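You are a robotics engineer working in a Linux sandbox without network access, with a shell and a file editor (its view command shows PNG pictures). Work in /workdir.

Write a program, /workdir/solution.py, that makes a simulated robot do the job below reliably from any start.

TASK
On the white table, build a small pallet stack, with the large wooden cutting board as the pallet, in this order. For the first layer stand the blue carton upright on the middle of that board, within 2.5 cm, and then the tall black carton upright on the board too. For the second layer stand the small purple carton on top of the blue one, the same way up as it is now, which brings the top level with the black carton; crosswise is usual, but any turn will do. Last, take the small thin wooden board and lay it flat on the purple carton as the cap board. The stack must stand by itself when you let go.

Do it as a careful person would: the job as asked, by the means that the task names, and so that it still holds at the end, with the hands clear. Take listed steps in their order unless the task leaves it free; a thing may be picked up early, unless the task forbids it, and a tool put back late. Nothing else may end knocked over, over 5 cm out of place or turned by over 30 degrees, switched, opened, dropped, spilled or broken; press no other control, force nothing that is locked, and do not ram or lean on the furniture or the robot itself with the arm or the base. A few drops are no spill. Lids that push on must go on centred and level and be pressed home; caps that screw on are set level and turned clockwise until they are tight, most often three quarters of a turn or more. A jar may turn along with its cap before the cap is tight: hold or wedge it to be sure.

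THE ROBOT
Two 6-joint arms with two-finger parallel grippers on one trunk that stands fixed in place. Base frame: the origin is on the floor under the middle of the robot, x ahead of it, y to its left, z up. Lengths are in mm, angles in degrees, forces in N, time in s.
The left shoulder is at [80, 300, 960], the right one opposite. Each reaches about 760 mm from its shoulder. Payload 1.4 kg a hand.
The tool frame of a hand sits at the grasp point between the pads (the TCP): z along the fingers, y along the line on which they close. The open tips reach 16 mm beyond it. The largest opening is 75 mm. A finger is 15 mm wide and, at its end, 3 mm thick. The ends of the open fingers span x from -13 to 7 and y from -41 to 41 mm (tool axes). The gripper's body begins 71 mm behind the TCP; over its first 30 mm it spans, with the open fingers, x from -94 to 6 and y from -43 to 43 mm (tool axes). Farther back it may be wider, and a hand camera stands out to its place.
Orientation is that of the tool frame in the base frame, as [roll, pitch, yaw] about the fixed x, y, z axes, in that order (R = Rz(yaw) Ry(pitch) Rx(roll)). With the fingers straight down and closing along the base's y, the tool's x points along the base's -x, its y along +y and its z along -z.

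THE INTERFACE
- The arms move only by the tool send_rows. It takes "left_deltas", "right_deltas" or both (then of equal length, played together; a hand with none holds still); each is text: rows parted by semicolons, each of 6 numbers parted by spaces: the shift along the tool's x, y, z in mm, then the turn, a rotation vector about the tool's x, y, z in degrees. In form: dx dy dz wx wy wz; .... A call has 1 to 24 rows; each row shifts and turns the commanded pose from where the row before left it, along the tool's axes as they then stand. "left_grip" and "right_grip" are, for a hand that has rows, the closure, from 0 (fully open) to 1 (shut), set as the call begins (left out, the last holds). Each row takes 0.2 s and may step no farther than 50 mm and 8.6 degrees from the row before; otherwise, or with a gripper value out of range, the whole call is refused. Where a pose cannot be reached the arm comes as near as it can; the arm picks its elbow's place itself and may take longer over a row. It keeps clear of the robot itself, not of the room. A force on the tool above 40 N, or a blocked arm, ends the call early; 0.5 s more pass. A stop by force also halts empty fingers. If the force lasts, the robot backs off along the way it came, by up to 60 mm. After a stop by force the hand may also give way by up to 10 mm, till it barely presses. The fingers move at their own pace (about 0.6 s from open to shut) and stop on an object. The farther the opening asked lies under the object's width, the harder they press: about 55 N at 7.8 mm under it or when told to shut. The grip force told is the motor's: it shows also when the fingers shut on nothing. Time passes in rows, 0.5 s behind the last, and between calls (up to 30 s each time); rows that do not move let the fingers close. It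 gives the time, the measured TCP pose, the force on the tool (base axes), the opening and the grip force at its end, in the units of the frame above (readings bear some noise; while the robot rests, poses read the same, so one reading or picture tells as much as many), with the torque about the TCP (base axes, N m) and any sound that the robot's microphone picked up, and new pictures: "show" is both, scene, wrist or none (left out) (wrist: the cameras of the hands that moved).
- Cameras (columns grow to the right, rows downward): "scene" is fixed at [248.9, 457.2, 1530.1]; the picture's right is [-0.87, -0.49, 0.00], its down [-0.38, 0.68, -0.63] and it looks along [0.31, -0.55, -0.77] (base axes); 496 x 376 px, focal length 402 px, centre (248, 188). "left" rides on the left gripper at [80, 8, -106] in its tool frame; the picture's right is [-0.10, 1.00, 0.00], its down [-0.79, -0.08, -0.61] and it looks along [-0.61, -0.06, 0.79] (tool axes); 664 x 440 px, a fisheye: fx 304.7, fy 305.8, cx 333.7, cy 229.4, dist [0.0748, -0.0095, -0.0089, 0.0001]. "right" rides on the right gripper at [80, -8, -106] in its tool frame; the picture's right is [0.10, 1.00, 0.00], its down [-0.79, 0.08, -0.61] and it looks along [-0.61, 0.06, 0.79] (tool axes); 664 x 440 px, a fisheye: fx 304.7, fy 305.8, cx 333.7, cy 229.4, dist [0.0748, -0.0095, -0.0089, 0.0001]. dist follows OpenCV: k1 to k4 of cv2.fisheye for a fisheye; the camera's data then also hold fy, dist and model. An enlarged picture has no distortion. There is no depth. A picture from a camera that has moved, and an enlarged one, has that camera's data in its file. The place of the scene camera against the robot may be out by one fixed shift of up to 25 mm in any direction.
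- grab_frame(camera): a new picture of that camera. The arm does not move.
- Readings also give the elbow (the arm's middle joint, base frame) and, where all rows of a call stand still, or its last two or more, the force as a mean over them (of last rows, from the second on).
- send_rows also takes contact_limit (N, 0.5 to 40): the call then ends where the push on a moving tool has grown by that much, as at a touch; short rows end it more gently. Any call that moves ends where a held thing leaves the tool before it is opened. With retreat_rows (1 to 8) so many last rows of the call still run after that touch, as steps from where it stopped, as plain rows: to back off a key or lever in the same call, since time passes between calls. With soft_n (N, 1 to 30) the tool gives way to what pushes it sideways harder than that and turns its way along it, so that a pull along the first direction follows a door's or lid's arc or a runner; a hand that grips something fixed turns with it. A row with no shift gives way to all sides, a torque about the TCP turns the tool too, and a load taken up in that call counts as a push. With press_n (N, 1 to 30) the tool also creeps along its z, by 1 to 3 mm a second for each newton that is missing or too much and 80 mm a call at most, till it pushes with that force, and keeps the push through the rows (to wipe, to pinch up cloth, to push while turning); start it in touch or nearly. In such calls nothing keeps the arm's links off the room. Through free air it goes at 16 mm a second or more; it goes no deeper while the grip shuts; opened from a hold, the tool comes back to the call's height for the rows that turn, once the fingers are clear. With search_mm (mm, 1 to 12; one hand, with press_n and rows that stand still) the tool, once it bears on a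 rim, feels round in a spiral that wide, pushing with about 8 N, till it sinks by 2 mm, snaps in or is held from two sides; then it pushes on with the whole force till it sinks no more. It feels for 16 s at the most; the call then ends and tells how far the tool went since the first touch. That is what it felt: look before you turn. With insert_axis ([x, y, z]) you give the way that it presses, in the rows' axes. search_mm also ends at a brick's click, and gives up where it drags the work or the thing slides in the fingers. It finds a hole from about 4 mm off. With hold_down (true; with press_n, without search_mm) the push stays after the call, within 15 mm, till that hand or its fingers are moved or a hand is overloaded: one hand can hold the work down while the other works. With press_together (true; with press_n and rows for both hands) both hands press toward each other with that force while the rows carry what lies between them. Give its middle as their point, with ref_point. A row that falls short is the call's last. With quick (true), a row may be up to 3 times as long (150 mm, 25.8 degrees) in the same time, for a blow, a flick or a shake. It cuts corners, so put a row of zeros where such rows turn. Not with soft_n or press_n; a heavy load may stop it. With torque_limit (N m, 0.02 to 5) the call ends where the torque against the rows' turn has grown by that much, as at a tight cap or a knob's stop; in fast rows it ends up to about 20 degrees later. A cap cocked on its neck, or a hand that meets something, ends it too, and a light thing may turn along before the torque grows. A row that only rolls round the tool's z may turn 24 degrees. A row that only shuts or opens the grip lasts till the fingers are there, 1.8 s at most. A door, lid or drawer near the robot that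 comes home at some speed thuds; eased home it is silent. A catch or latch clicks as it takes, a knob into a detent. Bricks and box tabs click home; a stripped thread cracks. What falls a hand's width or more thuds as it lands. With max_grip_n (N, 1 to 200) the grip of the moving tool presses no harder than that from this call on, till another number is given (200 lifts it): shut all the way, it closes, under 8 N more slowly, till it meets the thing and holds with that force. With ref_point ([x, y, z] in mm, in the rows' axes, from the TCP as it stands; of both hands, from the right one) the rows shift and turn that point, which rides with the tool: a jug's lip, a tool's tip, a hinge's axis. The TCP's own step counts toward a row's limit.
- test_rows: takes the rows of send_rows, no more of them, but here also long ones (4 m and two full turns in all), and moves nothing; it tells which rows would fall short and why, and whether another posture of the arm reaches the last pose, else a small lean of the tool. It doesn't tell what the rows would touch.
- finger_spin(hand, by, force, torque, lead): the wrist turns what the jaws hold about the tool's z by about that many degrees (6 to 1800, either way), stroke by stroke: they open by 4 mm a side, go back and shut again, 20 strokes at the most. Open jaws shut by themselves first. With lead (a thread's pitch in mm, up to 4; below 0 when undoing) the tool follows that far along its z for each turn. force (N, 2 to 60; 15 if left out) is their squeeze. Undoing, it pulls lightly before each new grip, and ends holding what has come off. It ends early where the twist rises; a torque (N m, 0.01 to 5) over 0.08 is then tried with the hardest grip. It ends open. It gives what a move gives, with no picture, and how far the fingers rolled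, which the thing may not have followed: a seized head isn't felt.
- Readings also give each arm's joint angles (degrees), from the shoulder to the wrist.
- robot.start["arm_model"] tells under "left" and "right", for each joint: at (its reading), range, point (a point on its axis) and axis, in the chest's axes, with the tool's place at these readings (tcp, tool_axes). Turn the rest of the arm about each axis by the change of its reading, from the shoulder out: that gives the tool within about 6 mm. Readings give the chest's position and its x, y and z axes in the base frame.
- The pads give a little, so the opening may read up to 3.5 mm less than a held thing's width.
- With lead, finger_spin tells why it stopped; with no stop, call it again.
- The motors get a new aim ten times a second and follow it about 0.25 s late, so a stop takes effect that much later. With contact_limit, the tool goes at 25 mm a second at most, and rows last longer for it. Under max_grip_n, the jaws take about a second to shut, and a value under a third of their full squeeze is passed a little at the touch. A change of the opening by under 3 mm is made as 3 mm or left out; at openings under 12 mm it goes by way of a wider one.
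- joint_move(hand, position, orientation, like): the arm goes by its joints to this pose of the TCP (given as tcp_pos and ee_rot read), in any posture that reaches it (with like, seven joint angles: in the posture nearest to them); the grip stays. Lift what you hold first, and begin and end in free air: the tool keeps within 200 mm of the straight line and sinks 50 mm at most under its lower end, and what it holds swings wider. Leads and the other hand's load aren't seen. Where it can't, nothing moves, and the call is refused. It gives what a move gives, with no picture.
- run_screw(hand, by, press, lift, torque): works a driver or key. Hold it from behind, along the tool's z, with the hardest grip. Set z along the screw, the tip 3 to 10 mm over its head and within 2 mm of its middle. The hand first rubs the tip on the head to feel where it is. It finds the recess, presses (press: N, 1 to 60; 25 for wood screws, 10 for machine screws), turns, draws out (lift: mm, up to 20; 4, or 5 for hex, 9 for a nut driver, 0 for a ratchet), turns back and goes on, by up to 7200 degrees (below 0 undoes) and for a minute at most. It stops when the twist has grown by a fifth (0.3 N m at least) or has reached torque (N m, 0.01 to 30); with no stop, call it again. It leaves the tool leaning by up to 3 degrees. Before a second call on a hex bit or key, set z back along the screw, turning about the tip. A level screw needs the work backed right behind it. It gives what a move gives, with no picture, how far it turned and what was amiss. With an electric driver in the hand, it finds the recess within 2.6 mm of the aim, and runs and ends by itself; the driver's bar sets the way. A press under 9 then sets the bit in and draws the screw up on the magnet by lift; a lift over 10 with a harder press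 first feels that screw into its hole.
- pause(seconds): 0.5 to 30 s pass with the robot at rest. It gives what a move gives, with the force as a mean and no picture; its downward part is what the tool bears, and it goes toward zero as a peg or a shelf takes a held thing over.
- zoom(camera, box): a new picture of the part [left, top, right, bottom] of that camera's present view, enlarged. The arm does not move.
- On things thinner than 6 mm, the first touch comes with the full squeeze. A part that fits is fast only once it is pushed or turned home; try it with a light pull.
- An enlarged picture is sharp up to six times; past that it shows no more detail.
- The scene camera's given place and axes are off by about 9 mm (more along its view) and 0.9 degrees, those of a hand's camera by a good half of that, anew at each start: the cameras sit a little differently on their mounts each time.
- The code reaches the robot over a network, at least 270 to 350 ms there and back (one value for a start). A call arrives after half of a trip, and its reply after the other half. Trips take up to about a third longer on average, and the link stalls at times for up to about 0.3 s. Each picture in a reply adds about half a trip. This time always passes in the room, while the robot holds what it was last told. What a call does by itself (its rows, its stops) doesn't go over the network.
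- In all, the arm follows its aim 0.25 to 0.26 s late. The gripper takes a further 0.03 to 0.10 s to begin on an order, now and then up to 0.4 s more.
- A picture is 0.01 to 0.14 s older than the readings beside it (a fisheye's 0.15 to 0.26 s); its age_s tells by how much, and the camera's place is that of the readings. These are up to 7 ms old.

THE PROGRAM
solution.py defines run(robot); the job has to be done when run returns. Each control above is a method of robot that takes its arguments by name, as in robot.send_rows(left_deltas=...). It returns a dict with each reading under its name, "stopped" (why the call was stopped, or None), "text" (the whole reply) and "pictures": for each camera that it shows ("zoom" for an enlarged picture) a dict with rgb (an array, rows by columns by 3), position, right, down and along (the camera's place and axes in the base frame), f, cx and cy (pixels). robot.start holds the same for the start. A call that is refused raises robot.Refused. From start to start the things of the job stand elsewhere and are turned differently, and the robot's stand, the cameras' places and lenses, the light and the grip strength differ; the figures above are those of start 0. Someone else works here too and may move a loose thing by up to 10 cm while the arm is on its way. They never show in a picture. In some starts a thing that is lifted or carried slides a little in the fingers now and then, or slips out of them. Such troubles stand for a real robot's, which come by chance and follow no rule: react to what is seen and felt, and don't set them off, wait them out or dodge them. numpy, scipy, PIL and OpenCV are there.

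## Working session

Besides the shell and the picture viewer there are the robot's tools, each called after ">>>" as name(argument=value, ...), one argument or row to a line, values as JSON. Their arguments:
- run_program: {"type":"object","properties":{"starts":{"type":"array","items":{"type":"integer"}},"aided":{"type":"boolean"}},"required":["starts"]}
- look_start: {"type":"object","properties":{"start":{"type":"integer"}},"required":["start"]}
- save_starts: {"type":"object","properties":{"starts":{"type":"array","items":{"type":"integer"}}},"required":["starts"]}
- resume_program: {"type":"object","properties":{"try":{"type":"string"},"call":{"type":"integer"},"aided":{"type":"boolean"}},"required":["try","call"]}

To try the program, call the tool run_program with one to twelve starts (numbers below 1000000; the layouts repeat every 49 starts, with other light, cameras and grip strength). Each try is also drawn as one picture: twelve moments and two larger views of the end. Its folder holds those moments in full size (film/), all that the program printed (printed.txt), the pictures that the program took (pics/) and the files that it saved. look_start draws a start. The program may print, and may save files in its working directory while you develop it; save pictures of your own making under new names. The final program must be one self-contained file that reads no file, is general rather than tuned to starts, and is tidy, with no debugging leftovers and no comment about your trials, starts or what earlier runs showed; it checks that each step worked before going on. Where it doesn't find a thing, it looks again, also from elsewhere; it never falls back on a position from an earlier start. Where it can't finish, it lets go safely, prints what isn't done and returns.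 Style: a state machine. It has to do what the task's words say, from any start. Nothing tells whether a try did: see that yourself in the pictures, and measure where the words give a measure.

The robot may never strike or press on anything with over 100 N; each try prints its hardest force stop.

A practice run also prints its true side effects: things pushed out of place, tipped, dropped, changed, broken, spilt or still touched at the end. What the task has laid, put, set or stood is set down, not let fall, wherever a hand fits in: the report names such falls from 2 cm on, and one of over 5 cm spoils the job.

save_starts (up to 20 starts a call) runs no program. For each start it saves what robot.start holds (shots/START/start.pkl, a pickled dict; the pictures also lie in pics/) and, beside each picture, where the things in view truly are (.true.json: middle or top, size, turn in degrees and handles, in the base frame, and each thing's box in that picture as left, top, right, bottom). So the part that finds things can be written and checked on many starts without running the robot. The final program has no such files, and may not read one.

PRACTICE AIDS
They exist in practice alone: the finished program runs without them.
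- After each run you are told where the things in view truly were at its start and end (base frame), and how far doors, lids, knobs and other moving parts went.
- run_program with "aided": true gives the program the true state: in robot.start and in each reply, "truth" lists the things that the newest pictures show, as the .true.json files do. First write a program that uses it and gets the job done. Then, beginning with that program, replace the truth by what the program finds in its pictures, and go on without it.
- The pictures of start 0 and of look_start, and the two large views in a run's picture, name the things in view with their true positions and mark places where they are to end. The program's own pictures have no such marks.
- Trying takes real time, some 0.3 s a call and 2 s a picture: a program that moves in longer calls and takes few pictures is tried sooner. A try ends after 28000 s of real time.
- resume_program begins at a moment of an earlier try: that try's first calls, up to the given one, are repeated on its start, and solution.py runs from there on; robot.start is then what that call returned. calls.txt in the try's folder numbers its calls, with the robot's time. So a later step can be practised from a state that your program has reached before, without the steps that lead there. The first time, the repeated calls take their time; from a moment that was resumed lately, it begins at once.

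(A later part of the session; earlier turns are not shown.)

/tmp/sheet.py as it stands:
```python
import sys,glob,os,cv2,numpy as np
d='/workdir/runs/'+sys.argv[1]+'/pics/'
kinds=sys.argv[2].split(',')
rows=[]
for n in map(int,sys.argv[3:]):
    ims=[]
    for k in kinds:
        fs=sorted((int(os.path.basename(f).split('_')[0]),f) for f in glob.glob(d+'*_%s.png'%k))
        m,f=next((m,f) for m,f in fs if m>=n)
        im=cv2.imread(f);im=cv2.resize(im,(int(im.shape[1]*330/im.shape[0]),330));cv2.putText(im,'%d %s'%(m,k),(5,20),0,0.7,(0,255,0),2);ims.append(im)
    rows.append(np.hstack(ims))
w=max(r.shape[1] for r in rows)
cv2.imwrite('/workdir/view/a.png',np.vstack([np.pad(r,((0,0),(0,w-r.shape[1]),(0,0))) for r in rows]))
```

View /workdir/view/a.png

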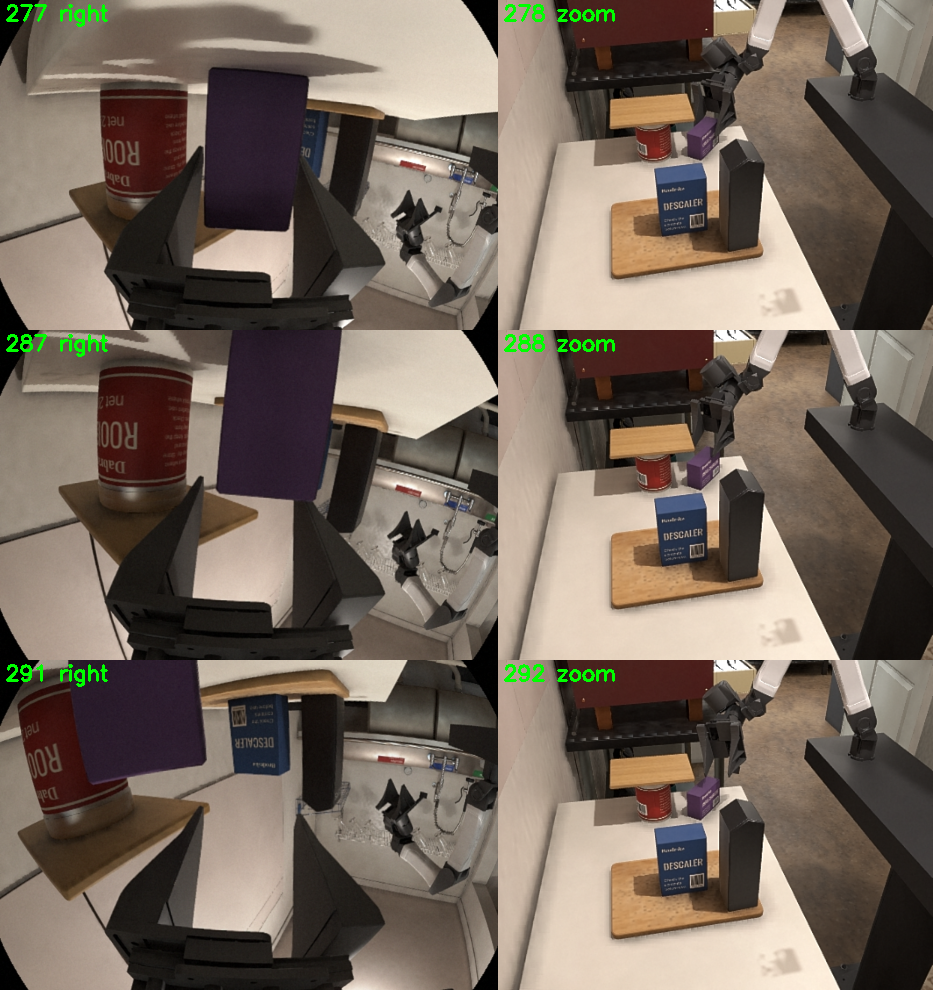

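>>> run_program(
  starts=[7890,7894,7898,7902,7906,7910,7914,7918,7922,7926,7932,7936],
)

```text
start 7890: the program ran to its end; ended at 888 s after 448 calls; force stops 0; side effects: none; picture: runs/040_start7890/film.png
truly, at the start (base frame, mm): descaler box middle [608.0, 164.0, 825.0], turned 0.0 degrees; fruit board top [518.0, -50.0, 774.0], turned 151.0 degrees; clip box middle [433.0, 235.0, 862.0], turned 108.0 degrees; cream charger box middle [423.0, -334.0, 795.0], turned 119.0 degrees; sandwich board middle [620.0, -320.0, 885.0], turned 0.0 degrees; caddy tin middle [620.0, -320.0, 820.0], turned 0.0 degrees; wooden board middle [518.0, -50.0, 767.0], turned 151.0 degrees; menu wedge middle [700.0, 460.0, 665.0], turned -90.0 degrees; spare hopper middle [730.0, 620.0, 690.0], turned 0.0 degrees
truly, at the end (base frame, mm): descaler box middle [518.0, -52.0, 839.0], turned -30.0 degrees; fruit board top [518.0, -50.0, 774.0], turned 151.0 degrees; clip box middle [458.0, 43.0, 876.0], turned 60.0 degrees; cream charger box middle [517.0, -53.0, 939.0], turned -120.0 degrees; sandwich board middle [520.0, -52.0, 979.0], turned 39.0 degrees; caddy tin middle [620.0, -320.0, 820.0], turned 0.0 degrees
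truly, parts that move: bean-to-cup steam wand turns from 0 (shut) to 50 (open) degrees: -0 at the start, -0 to -0 on the way, -0 at the end
The stack is built.

start 7894: the program ran to its end; ended at 1077 s after 536 calls; force stops 0; side effects: none; picture: runs/040_start7894/film.png
truly, at the start (base frame, mm): descaler box middle [768.0, 166.0, 825.0], turned 0.0 degrees; clip box middle [498.0, 104.0, 862.0], turned 7.0 degrees; cream charger box middle [463.0, -409.0, 795.0], turned -64.0 degrees; sandwich board middle [670.0, -370.0, 885.0], turned 0.0 degrees; caddy tin middle [670.0, -370.0, 820.0], turned 0.0 degrees; wooden board middle [725.0, -140.0, 767.0], turned 107.0 degrees
truly, at the end (base frame, mm): descaler box middle [722.0, -142.0, 839.0], turned 17.0 degrees; clip box middle [645.0, -62.0, 876.0], turned 17.0 degrees; cream charger box middle [720.0, -142.0, 938.0], turned 33.0 degrees; sandwich board middle [718.0, -142.0, 978.0], turned 32.0 degrees; caddy tin middle [670.0, -370.0, 820.0], turned 0.0 degrees
truly, parts that move: bean-to-cup steam wand turns from 0 (shut) to 50 (open) degrees: -0 at the start, -0 to -0 on the way, -0 at the end
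The stack is built.

start 7898: the program ran to its end; ended at 748 s after 348 calls; force stops 0; side effects: store box tipped; picture: runs/040_start7898/film.png
truly, at the start (base frame, mm): descaler box middle [684.0, 248.0, 825.0], turned 0.0 degrees; fruit board top [621.0, -76.0, 774.0], turned 0.0 degrees; clip box middle [484.0, 147.0, 862.0], turned 168.0 degrees; cream charger box middle [503.0, -266.0, 795.0], turned -149.0 degrees; sandwich board middle [620.0, -320.0, 885.0], turned 0.0 degrees; caddy tin middle [620.0, -320.0, 820.0], turned 0.0 degrees; wooden board middle [621.0, -76.0, 767.0], turned 0.0 degrees; menu wedge middle [700.0, 460.0, 665.0], turned -90.0 degrees
truly, at the end (base frame, mm): descaler box middle [621.0, -77.0, 839.0], turned -30.0 degrees; fruit board top [621.0, -76.0, 774.0], turned 0.0 degrees; clip box middle [519.0, -24.0, 876.0], turned 91.0 degrees; cream charger box middle [585.0, -253.0, 780.0], turned -149.0 degrees; sandwich board middle [636.0, -330.0, 885.0], turned 59.0 degrees; caddy tin middle [621.0, -322.0, 820.0], turned 0.0 degrees
truly, parts that move: bean-to-cup steam wand turns from 0 (shut) to 50 (open) degrees: -0 at the start, -0 to -0 on the way, -0 at the end
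Interrupted: stopped in row 5 (right hand): the held thing left the tool; the commanded pose is now the measured one
Not done: no safe way was found to move the purple carton. The purple carton is not in place on the blue carton. The cap board is not in place on the purple carton.

start 7902: the program ran to its end; ended at 947 s after 476 calls; force stops 0; side effects: none; picture: runs/040_start7902/film.png
truly, at the start (base frame, mm): descaler box middle [578.0, 154.0, 825.0], turned 0.0 degrees; fruit board top [596.0, -45.0, 774.0], turned -173.0 degrees; clip box middle [434.0, 193.0, 862.0], turned 50.0 degrees; cream charger box middle [417.0, -248.0, 795.0], turned 114.0 degrees; sandwich board middle [620.0, -370.0, 885.0], turned 0.0 degrees; caddy tin middle [620.0, -370.0, 820.0], turned 0.0 degrees; wooden board middle [596.0, -45.0, 767.0], turned -173.0 degrees
truly, at the end (base frame, mm): descaler box middle [594.0, -47.0, 839.0], turned 7.0 degrees; fruit board top [596.0, -45.0, 774.0], turned -173.0 degrees; clip box middle [490.0, -3.0, 876.0], turned 98.0 degrees; cream charger box middle [590.0, -45.0, 938.0], turned -156.0 degrees; sandwich board middle [590.0, -44.0, 978.0], turned 94.0 degrees; caddy tin middle [620.0, -370.0, 820.0], turned 0.0 degrees
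truly, parts that move: bean-to-cup steam wand turns from 0 (shut) to 50 (open) degrees: -0 at the start, -0 to -0 on the way, -0 at the end
The stack is built.

start 7906: the program ran to its end; ended at 947 s after 469 calls; force stops 0; side effects: none; picture: runs/040_start7906/film.png
truly, at the start (base frame, mm): descaler box middle [529.0, 128.0, 825.0], turned 0.0 degrees; fruit board top [476.0, -43.0, 774.0], turned -5.0 degrees; clip box middle [418.0, 176.0, 862.0], turned 36.0 degrees; cream charger box middle [427.0, -403.0, 795.0], turned -138.0 degrees; sandwich board middle [570.0, -370.0, 885.0], turned 0.0 degrees; caddy tin middle [570.0, -370.0, 820.0], turned 0.0 degrees; wooden board middle [476.0, -43.0, 767.0], turned -5.0 degrees; menu wedge middle [650.0, 410.0, 665.0], turned -90.0 degrees; spare hopper middle [680.0, 570.0, 690.0], turned 0.0 degrees
truly, at the end (base frame, mm): descaler box middle [473.0, -44.0, 839.0], turned -6.0 degrees; fruit board top [476.0, -43.0, 774.0], turned -5.0 degrees; clip box middle [383.0, 20.0, 876.0], turned -96.0 degrees; cream charger box middle [476.0, -42.0, 938.0], turned -96.0 degrees; sandwich board middle [477.0, -41.0, 978.0], turned 63.0 degrees; caddy tin middle [570.0, -370.0, 820.0], turned 0.0 degrees; bean-to-cup steam wand middle [258.0, -890.0, 1106.0], turned to -0.0 degrees (shut 0.0, open 50.0)
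truly, parts that move: bean-to-cup steam wand turns from 0 (shut) to 50 (open) degrees: -0 at the start, -0 to -0 on the way, -0 at the end
The stack is built.

start 7910: the program ran to its end; ended at 847 s after 423 calls; force stops 0; side effects: none; picture: runs/040_start7910/film.png
truly, at the start (base frame, mm): descaler box middle [630.0, 179.0, 825.0], turned 0.0 degrees; fruit board top [545.0, -73.0, 774.0], turned -171.0 degrees; clip box middle [475.0, 136.0, 862.0], turned -142.0 degrees; cream charger box middle [461.0, -317.0, 795.0], turned -114.0 degrees; sandwich board middle [620.0, -370.0, 885.0], turned 0.0 degrees; caddy tin middle [620.0, -370.0, 820.0], turned 0.0 degrees; wooden board middle [545.0, -73.0, 767.0], turned -171.0 degrees; menu wedge middle [700.0, 410.0, 665.0], turned -90.0 degrees
truly, at the end (base frame, mm): descaler box middle [542.0, -75.0, 839.0], turned 9.0 degrees; fruit board top [545.0, -73.0, 774.0], turned -171.0 degrees; clip box middle [632.0, -1.0, 876.0], turned 99.0 degrees; cream charger box middle [541.0, -71.0, 939.0], turned 160.0 degrees; sandwich board middle [540.0, -68.0, 979.0], turned 100.0 degrees; caddy tin middle [620.0, -370.0, 820.0], turned 0.0 degrees
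truly, parts that move: bean-to-cup steam wand turns from 0 (shut) to 50 (open) degrees: -0 at the start, -0 to -0 on the way, -0 at the end
The stack is built.

start 7914: the program ran to its end; ended at 918 s after 471 calls; force stops 0; side effects: none; picture: runs/040_start7914/film.png
truly, at the start (base frame, mm): descaler box middle [668.0, 163.0, 825.0], turned 0.0 degrees; fruit board top [629.0, -103.0, 774.0], turned 38.0 degrees; clip box middle [516.0, 195.0, 862.0], turned 44.0 degrees; cream charger box middle [444.0, -335.0, 795.0], turned -88.0 degrees; sandwich board middle [620.0, -370.0, 885.0], turned 0.0 degrees; caddy tin middle [620.0, -370.0, 820.0], turned 0.0 degrees; wooden board middle [629.0, -103.0, 767.0], turned 38.0 degrees; menu wedge middle [700.0, 410.0, 665.0], turned -90.0 degrees
truly, at the end (base frame, mm): descaler box middle [628.0, -101.0, 839.0], turned -52.0 degrees; fruit board top [629.0, -103.0, 774.0], turned 38.0 degrees; clip box middle [671.0, -1.0, 876.0], turned -53.0 degrees; cream charger box middle [628.0, -101.0, 938.0], turned -5.0 degrees; sandwich board middle [626.0, -101.0, 978.0], turned -44.0 degrees; caddy tin middle [620.0, -370.0, 820.0], turned 0.0 degrees
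truly, parts that move: bean-to-cup steam wand turns from 0 (shut) to 50 (open) degrees: -0 at the start, -0 to -0 on the way, -0 at the end
The stack is built.

start 7918: the program ran to its end; ended at 876 s after 409 calls; force stops 0; side effects: none; picture: runs/040_start7918/film.png
truly, at the start (base frame, mm): descaler box middle [732.0, 116.0, 825.0], turned 0.0 degrees; fruit board top [479.0, -32.0, 774.0], turned 92.0 degrees; clip box middle [427.0, 206.0, 862.0], turned -163.0 degrees; cream charger box middle [484.0, -345.0, 795.0], turned -166.0 degrees; sandwich board middle [620.0, -320.0, 885.0], turned 0.0 degrees; caddy tin middle [620.0, -320.0, 820.0], turned 0.0 degrees; wooden board middle [479.0, -32.0, 767.0], turned 92.0 degrees
truly, at the end (base frame, mm): descaler box middle [476.0, -34.0, 839.0], turned 1.0 degrees; fruit board top [479.0, -32.0, 774.0], turned 92.0 degrees; clip box middle [415.0, 66.0, 876.0], turned -180.0 degrees; cream charger box middle [475.0, -32.0, 938.0], turned -180.0 degrees; sandwich board middle [477.0, -33.0, 978.0], turned 31.0 degrees; caddy tin middle [620.0, -320.0, 820.0], turned 0.0 degrees
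truly, parts that move: bean-to-cup steam wand turns from 0 (shut) to 50 (open) degrees: -0 at the start, -0 to -0 on the way, -0 at the end
The stack is built.

start 7922: the program ran to its end; ended at 838 s after 407 calls; force stops 0; side effects: none; picture: runs/040_start7922/film.png
truly, at the start (base frame, mm): descaler box middle [707.0, 60.0, 825.0], turned 0.0 degrees; fruit board top [484.0, -35.0, 774.0], turned -16.0 degrees; clip box middle [522.0, 170.0, 862.0], turned -154.0 degrees; cream charger box middle [442.0, -334.0, 795.0], turned 142.0 degrees; sandwich board middle [620.0, -320.0, 885.0], turned 0.0 degrees; caddy tin middle [620.0, -320.0, 820.0], turned 0.0 degrees; wooden board middle [484.0, -35.0, 767.0], turned -16.0 degrees; menu wedge middle [700.0, 460.0, 665.0], turned -90.0 degrees
truly, at the end (base frame, mm): descaler box middle [483.0, -36.0, 839.0], turned -17.0 degrees; fruit board top [484.0, -35.0, 774.0], turned -16.0 degrees; clip box middle [405.0, 42.0, 876.0], turned -106.0 degrees; cream charger box middle [482.0, -38.0, 938.0], turned -107.0 degrees; sandwich board middle [482.0, -40.0, 978.0], turned 51.0 degrees; caddy tin middle [620.0, -320.0, 820.0], turned 0.0 degrees
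truly, parts that move: bean-to-cup steam wand turns from 0 (shut) to 50 (open) degrees: -0 at the start, -0 to -0 on the way, -0 at the end
The stack is built.

start 7926: the program ran to its end; ended at 734 s after 359 calls; force stops 0; side effects: none; picture: runs/040_start7926/film.png
truly, at the start (base frame, mm): descaler box middle [735.0, 74.0, 825.0], turned 0.0 degrees; fruit board top [557.0, -111.0, 774.0], turned -21.0 degrees; clip box middle [508.0, 110.0, 862.0], turned -77.0 degrees; cream charger box middle [492.0, -302.0, 795.0], turned 172.0 degrees; sandwich board middle [670.0, -370.0, 885.0], turned 0.0 degrees; wooden board middle [557.0, -111.0, 767.0], turned -21.0 degrees; caddy tin middle [670.0, -370.0, 820.0], turned 0.0 degrees
truly, at the end (base frame, mm): descaler box middle [557.0, -111.0, 839.0], turned -20.0 degrees; fruit board top [557.0, -111.0, 774.0], turned -20.0 degrees; clip box middle [484.0, -29.0, 876.0], turned -109.0 degrees; cream charger box middle [554.0, -109.0, 938.0], turned -168.0 degrees; sandwich board middle [554.0, -108.0, 978.0], turned 42.0 degrees; caddy tin middle [670.0, -370.0, 820.0], turned 0.0 degrees
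truly, parts that move: bean-to-cup steam wand turns from 0 (shut) to 50 (open) degrees: -0 at the start, -0 to -0 on the way, -0 at the end
The stack is built.

start 7932: the program ran to its end; ended at 987 s after 487 calls; force stops 0; side effects: none; picture: runs/040_start7932/film.png
truly, at the start (base frame, mm): descaler box middle [513.0, 82.0, 825.0], turned 0.0 degrees; fruit board top [576.0, -126.0, 774.0], turned -90.0 degrees; clip box middle [471.0, 163.0, 862.0], turned -100.0 degrees; cream charger box middle [465.0, -345.0, 795.0], turned -133.0 degrees; sandwich board middle [570.0, -370.0, 885.0], turned 0.0 degrees; caddy tin middle [570.0, -370.0, 820.0], turned 0.0 degrees; wooden board middle [576.0, -126.0, 767.0], turned -90.0 degrees; menu wedge middle [650.0, 410.0, 665.0], turned -90.0 degrees; spare hopper middle [680.0, 570.0, 690.0], turned 0.0 degrees
truly, at the end (base frame, mm): descaler box middle [574.0, -128.0, 839.0], turned 0.0 degrees; fruit board top [576.0, -126.0, 774.0], turned -90.0 degrees; clip box middle [632.0, -27.0, 876.0], turned -180.0 degrees; cream charger box middle [573.0, -132.0, 938.0], turned -105.0 degrees; sandwich board middle [572.0, -127.0, 978.0], turned -34.0 degrees; caddy tin middle [570.0, -370.0, 820.0], turned 0.0 degrees; bean-to-cup steam wand middle [258.0, -890.0, 1106.0], turned to -0.0 degrees (shut 0.0, open 50.0)
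truly, parts that move: bean-to-cup steam wand turns from 0 (shut) to 50 (open) degrees: -0 at the start, -0 to -0 on the way, -0 at the end
The stack is built.

start 7936: the program ran to its end; ended at 908 s after 448 calls; force stops 0; side effects: none; picture: runs/040_start7936/film.png
truly, at the start (base frame, mm): descaler box middle [748.0, 197.0, 825.0], turned 0.0 degrees; fruit board top [550.0, -54.0, 774.0], turned 130.0 degrees; clip box middle [543.0, 179.0, 862.0], turned 14.0 degrees; cream charger box middle [413.0, -339.0, 795.0], turned 31.0 degrees; sandwich board middle [620.0, -320.0, 885.0], turned 0.0 degrees; caddy tin middle [620.0, -320.0, 820.0], turned 0.0 degrees; wooden board middle [550.0, -54.0, 767.0], turned 130.0 degrees; menu wedge middle [700.0, 460.0, 665.0], turned -90.0 degrees
truly, at the end (base frame, mm): descaler box middle [547.0, -55.0, 839.0], turned 11.0 degrees; fruit board top [550.0, -54.0, 774.0], turned 130.0 degrees; clip box middle [524.0, 53.0, 876.0], turned 40.0 degrees; cream charger box middle [546.0, -54.0, 938.0], turned 10.0 degrees; sandwich board middle [545.0, -54.0, 978.0], turned 30.0 degrees; caddy tin middle [620.0, -320.0, 820.0], turned 0.0 degrees
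truly, parts that move: bean-to-cup steam wand turns from 0 (shut) to 50 (open) degrees: -0 at the start, -0 to -0 on the way, -0 at the end
The stack is built.
```

View /workdir/runs/040_start7898/film.png

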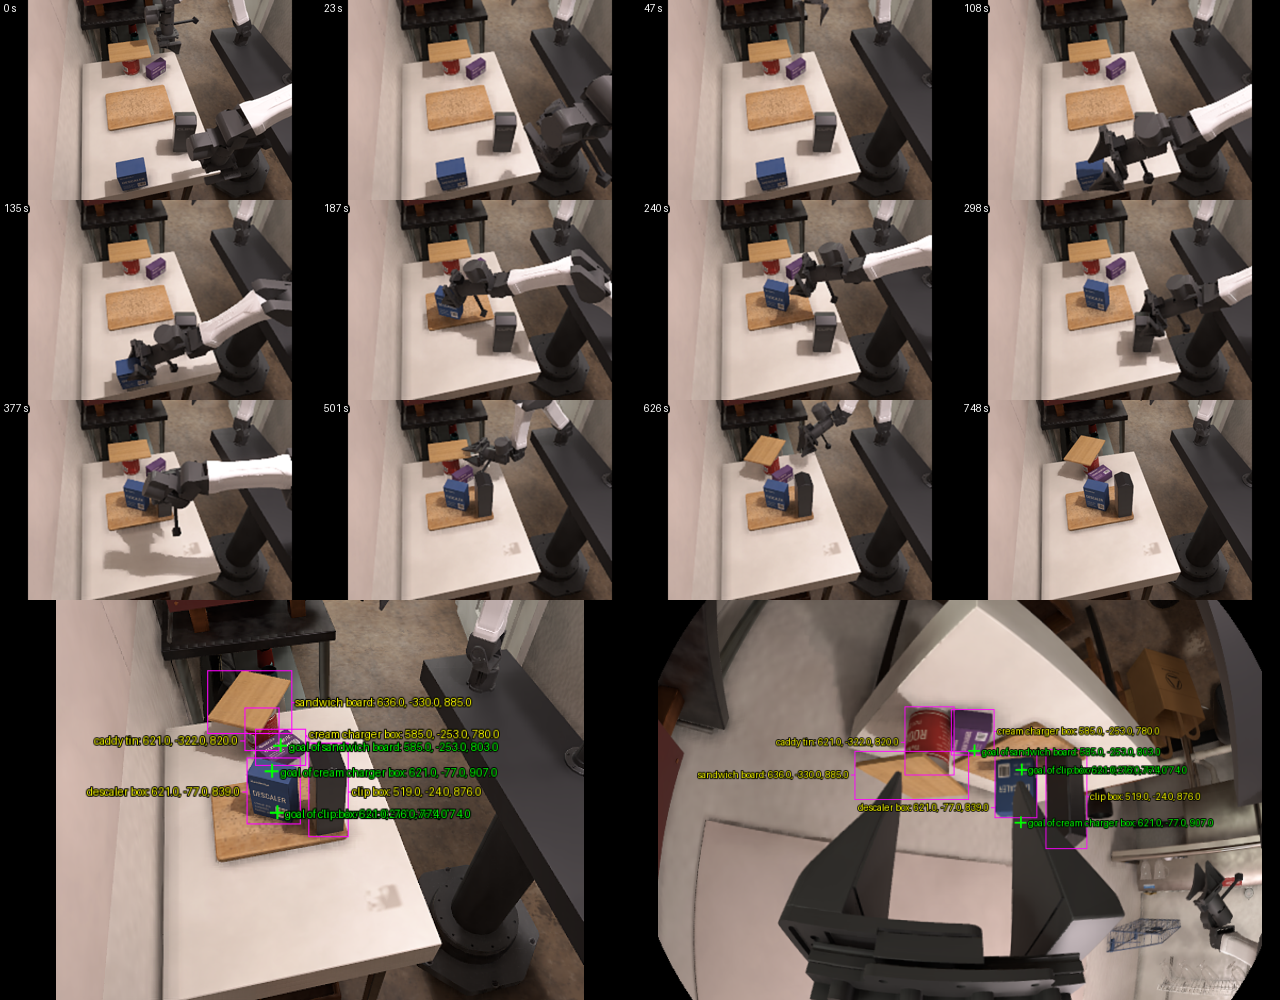

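```bash
cd /workdir; cmp solution.py solution_039.bak && echo same; d=runs/040_start7898; ls $d/pics | grep zoom.png | sed 's/_zoom.png//' > /tmp/z.txt; grep zoom $d/calls.txt | awk '{print $1" "$2}' | paste - /tmp/z.txt | awk '$2>330' | tr '\n' ';'; echo; grep -v -E 'send_rows|zoom' $d/calls.txt
```

```text
same
142 331.0	172;145 338.1	176;148 345.1	179;151 352.7	182;154 358.3	186;158 366.7	190;163 378.6	196;166 390.3	199;172 405.8	206;175 410.2	209;178 414.5	212;181 430.6	216;184 434.7	219;187 438.9	222;191 444.2	226;194 448.2	229;197 452.4	233;200 456.7	236;203 461.1	239;206 465.5	242;209 469.8	245;212 474.0	248;216 479.2	253;219 483.3	256;224 490.4	261;227 494.4	264;232 502.2	270;238 513.3	276;241 523.5	279;244 532.5	283;247 541.5	286;250 548.5	289;253 555.8	292;256 562.7	296;262 576.2	302;266 597.9	307;269 601.9	310;272 605.7	313;275 609.7	316;279 615.1	320;282 619.5	323;285 624.0	326;288 628.4	330;291 632.9	333;294 637.0	336;297 641.0	339;301 646.9	343;304 650.9	346;308 658.0	350;314 669.1	357;320 686.1	363;323 695.2	366;327 700.7	371;330 704.9	374;333 709.2	377;338 718.4	382;340 723.4	384;342 729.9	386;344 735.8	389;346 742.0	391;348 747.7	393;
316 680.9 s joint_move
```

```bash
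cd /workdir; python3 /tmp/sheet.py 040_start7898 right,zoom 234 237 240 243; cp view/a.png view/b.png; python3 /tmp/sheet.py 040_start7898 right,zoom 246 250 254 257; cp view/a.png view/c.png; python3 /tmp/sheet.py 040_start7898 right,zoom 344 347 351 358; python3 - <<'E'
import cv2,numpy as np
a=cv2.imread('/workdir/view/b.png');b=cv2.imread('/workdir/view/c.png')
cv2.imwrite('/workdir/view/b.png',cv2.resize(np.hstack([a,b]),None,fx=0.85,fy=0.85))
E
```

```text
(no output)
```

View /workdir/view/b.png

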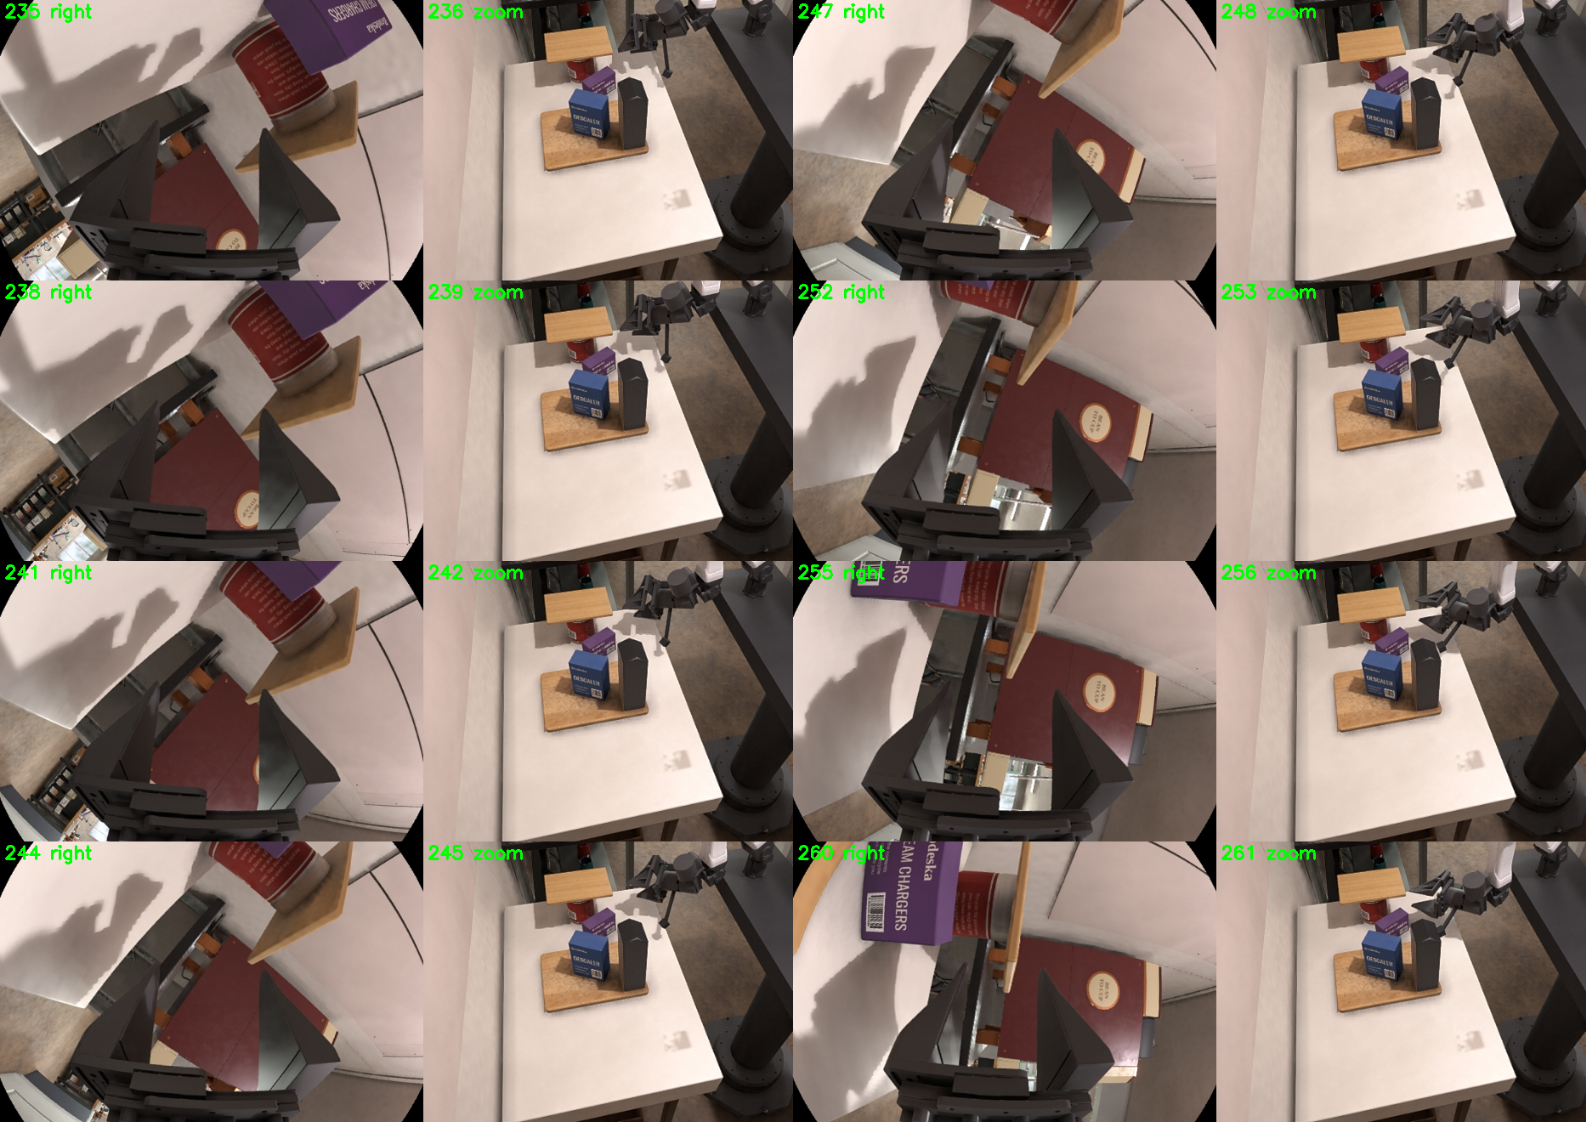

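View /workdir/view/a.png

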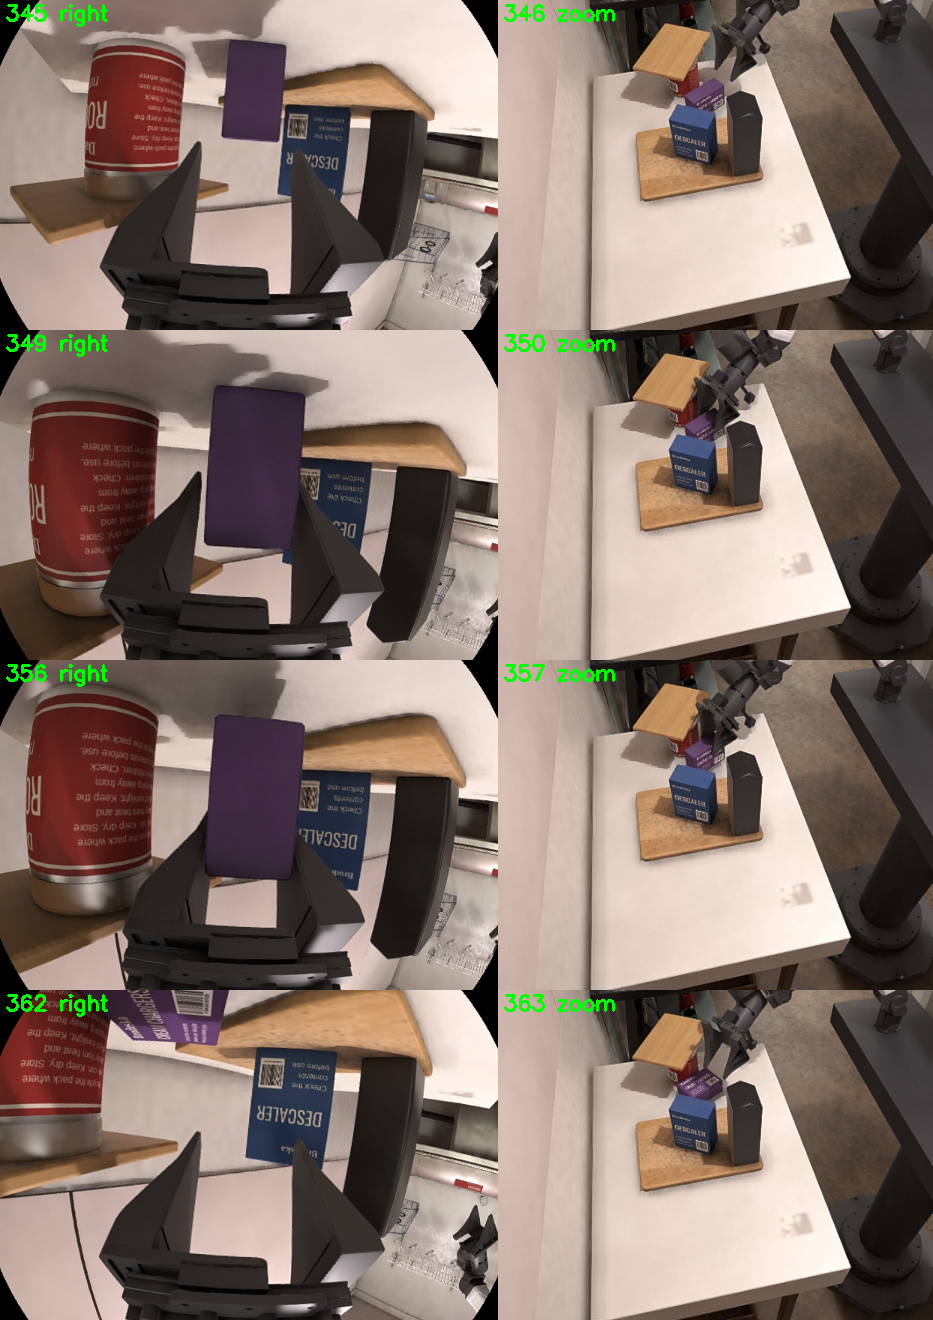

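```bash
cd /workdir; for r in $(ls runs | cut -c1-3 | sort -u | awk '$1>=19'); do n=$(ls -d runs/${r}_* | wc -l); s=$(grep -lE 'left the (tool|hand)' runs/${r}_*/printed.txt 2>/dev/null | wc -l); f=$(grep -l 'Not done' runs/${r}_*/printed.txt 2>/dev/null | wc -l); echo "$r n=$n slipouts=$s notdone=$f"; done; for f in $(grep -lE 'left the (tool|hand)|Not done' runs/0[2-4]*/printed.txt); do echo "$f: $(cat $f | tr '\n' '|' | sed 's/the commanded pose is now the measured one//g' | cut -c1-230)"; done
```

```text
019 n=12 slipouts=0 notdone=0
020 n=12 slipouts=1 notdone=0
021 n=12 slipouts=0 notdone=0
022 n=2 slipouts=0 notdone=0
023 n=12 slipouts=0 notdone=0
024 n=12 slipouts=1 notdone=2
025 n=1 slipouts=0 notdone=0
026 n=2 slipouts=1 notdone=0
027 n=1 slipouts=0 notdone=0
028 n=12 slipouts=1 notdone=0
029 n=12 slipouts=1 notdone=1
031 n=4 slipouts=1 notdone=3
032 n=4 slipouts=0 notdone=1
033 n=12 slipouts=1 notdone=0
034 n=10 slipouts=2 notdone=1
036 n=8 slipouts=1 notdone=1
037 n=6 slipouts=1 notdone=1
038 n=12 slipouts=0 notdone=0
039 n=12 slipouts=1 notdone=0
040 n=12 slipouts=1 notdone=1
runs/020_start121/printed.txt: Interrupted: stopped in row 4 (left hand): the held thing left the tool; |The stack is built.|
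runs/024_start4908/printed.txt: Interrupted: stopped in row 6 (left hand): the held thing left the tool; |Not done: no safe way was found to move the black carton. The black carton is not in place on the large board. The purple carton is not in place on the blue
runs/024_start4937/printed.txt: Interrupted: stopped in row 1 (left hand): the arm was blocked; |Interrupted: the left hand is held back|Interrupted: the left hand is held back|Interrupted: the left hand is held back|Interrupted: the left hand is held back|Inter
runs/026_start4908/printed.txt: Interrupted: stopped in row 5 (right hand): the held thing left the tool; |The stack is built.|
runs/028_start5884/printed.txt: Interrupted: stopped in row 6 (left hand): the held thing left the tool; |The stack is built.|
runs/029_start6865/printed.txt: Interrupted: stopped in row 6 (left hand): the held thing left the tool; |Not done: no safe way was found to move the blue carton. The blue carton is not in place on the large board. The black carton is not in place on the large b
runs/031_start6862/printed.txt: The fingers have missed the black carton.|Not done: a thing is no longer to be found. The black carton was not found. The purple carton is not in place on the blue carton. The cap board is not in place on the purple carton.|
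runs/031_start6868/printed.txt: The fingers have missed the black carton.|Not done: a thing is no longer to be found. The blue carton is not in place on the large board. The black carton was not found. The purple carton is not in place on the blue carton. The ca
runs/031_start6893/printed.txt: The fingers have missed the black carton.|Not done: a thing is no longer to be found. The black carton was not found. The purple carton is not in place on the blue carton. The cap board is not in place on the purple carton.|
runs/031_start6899/printed.txt: The fingers have missed the black carton.|Interrupted: stopped in row 5 (right hand): the held thing left the tool; |The stack is built.|
runs/032_start6868/printed.txt: Not done: no safe way was found to move the purple carton. The purple carton is not in place on the blue carton. The cap board is not in place on the purple carton.|
runs/033_start7379/printed.txt: Interrupted: stopped in row 6 (right hand): the held thing left the tool; |The stack is built.|
runs/034_start41/printed.txt: Not done: no safe way was found to move the black carton. The black carton is not in place on the large board. The purple carton is not in place on the blue carton. The cap board is not in place on the purple carton.|
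runs/034_start44/printed.txt: Interrupted: stopped in row 7 (right hand): the held thing left the tool; |The stack is built.|
runs/034_start46/printed.txt: Interrupted: stopped in row 7 (right hand): the held thing left the tool; |The stack is built.|
runs/036_start139/printed.txt: Not done: no safe way was found to move the black carton. The black carton is not in place on the large board. The purple carton is not in place on the blue carton. The cap board is not in place on the purple carton.|
runs/036_start41/printed.txt: Interrupted: stopped in row 7 (left hand): the held thing left the tool; |Interrupted: stopped in row 7 (right hand): the held thing left the tool; |The stack is built.|
runs/037_start433/printed.txt: Interrupted: out of reach|Interrupted: stopped in row 1 (right hand): the held thing left the tool; |The stack is built.|
runs/037_start482/printed.txt: Not done: no safe way was found to move the purple carton. The purple carton is not in place on the blue carton. The cap board is not in place on the purple carton.|
runs/039_start7852/printed.txt: Interrupted: stopped in row 7 (right hand): the held thing left the tool; |The stack is built.|
runs/040_start7898/printed.txt: Interrupted: stopped in row 5 (right hand): the held thing left the tool; |Not done: no safe way was found to move the purple carton. The purple carton is not in place on the blue carton. The cap board is not in place on the purpl
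```

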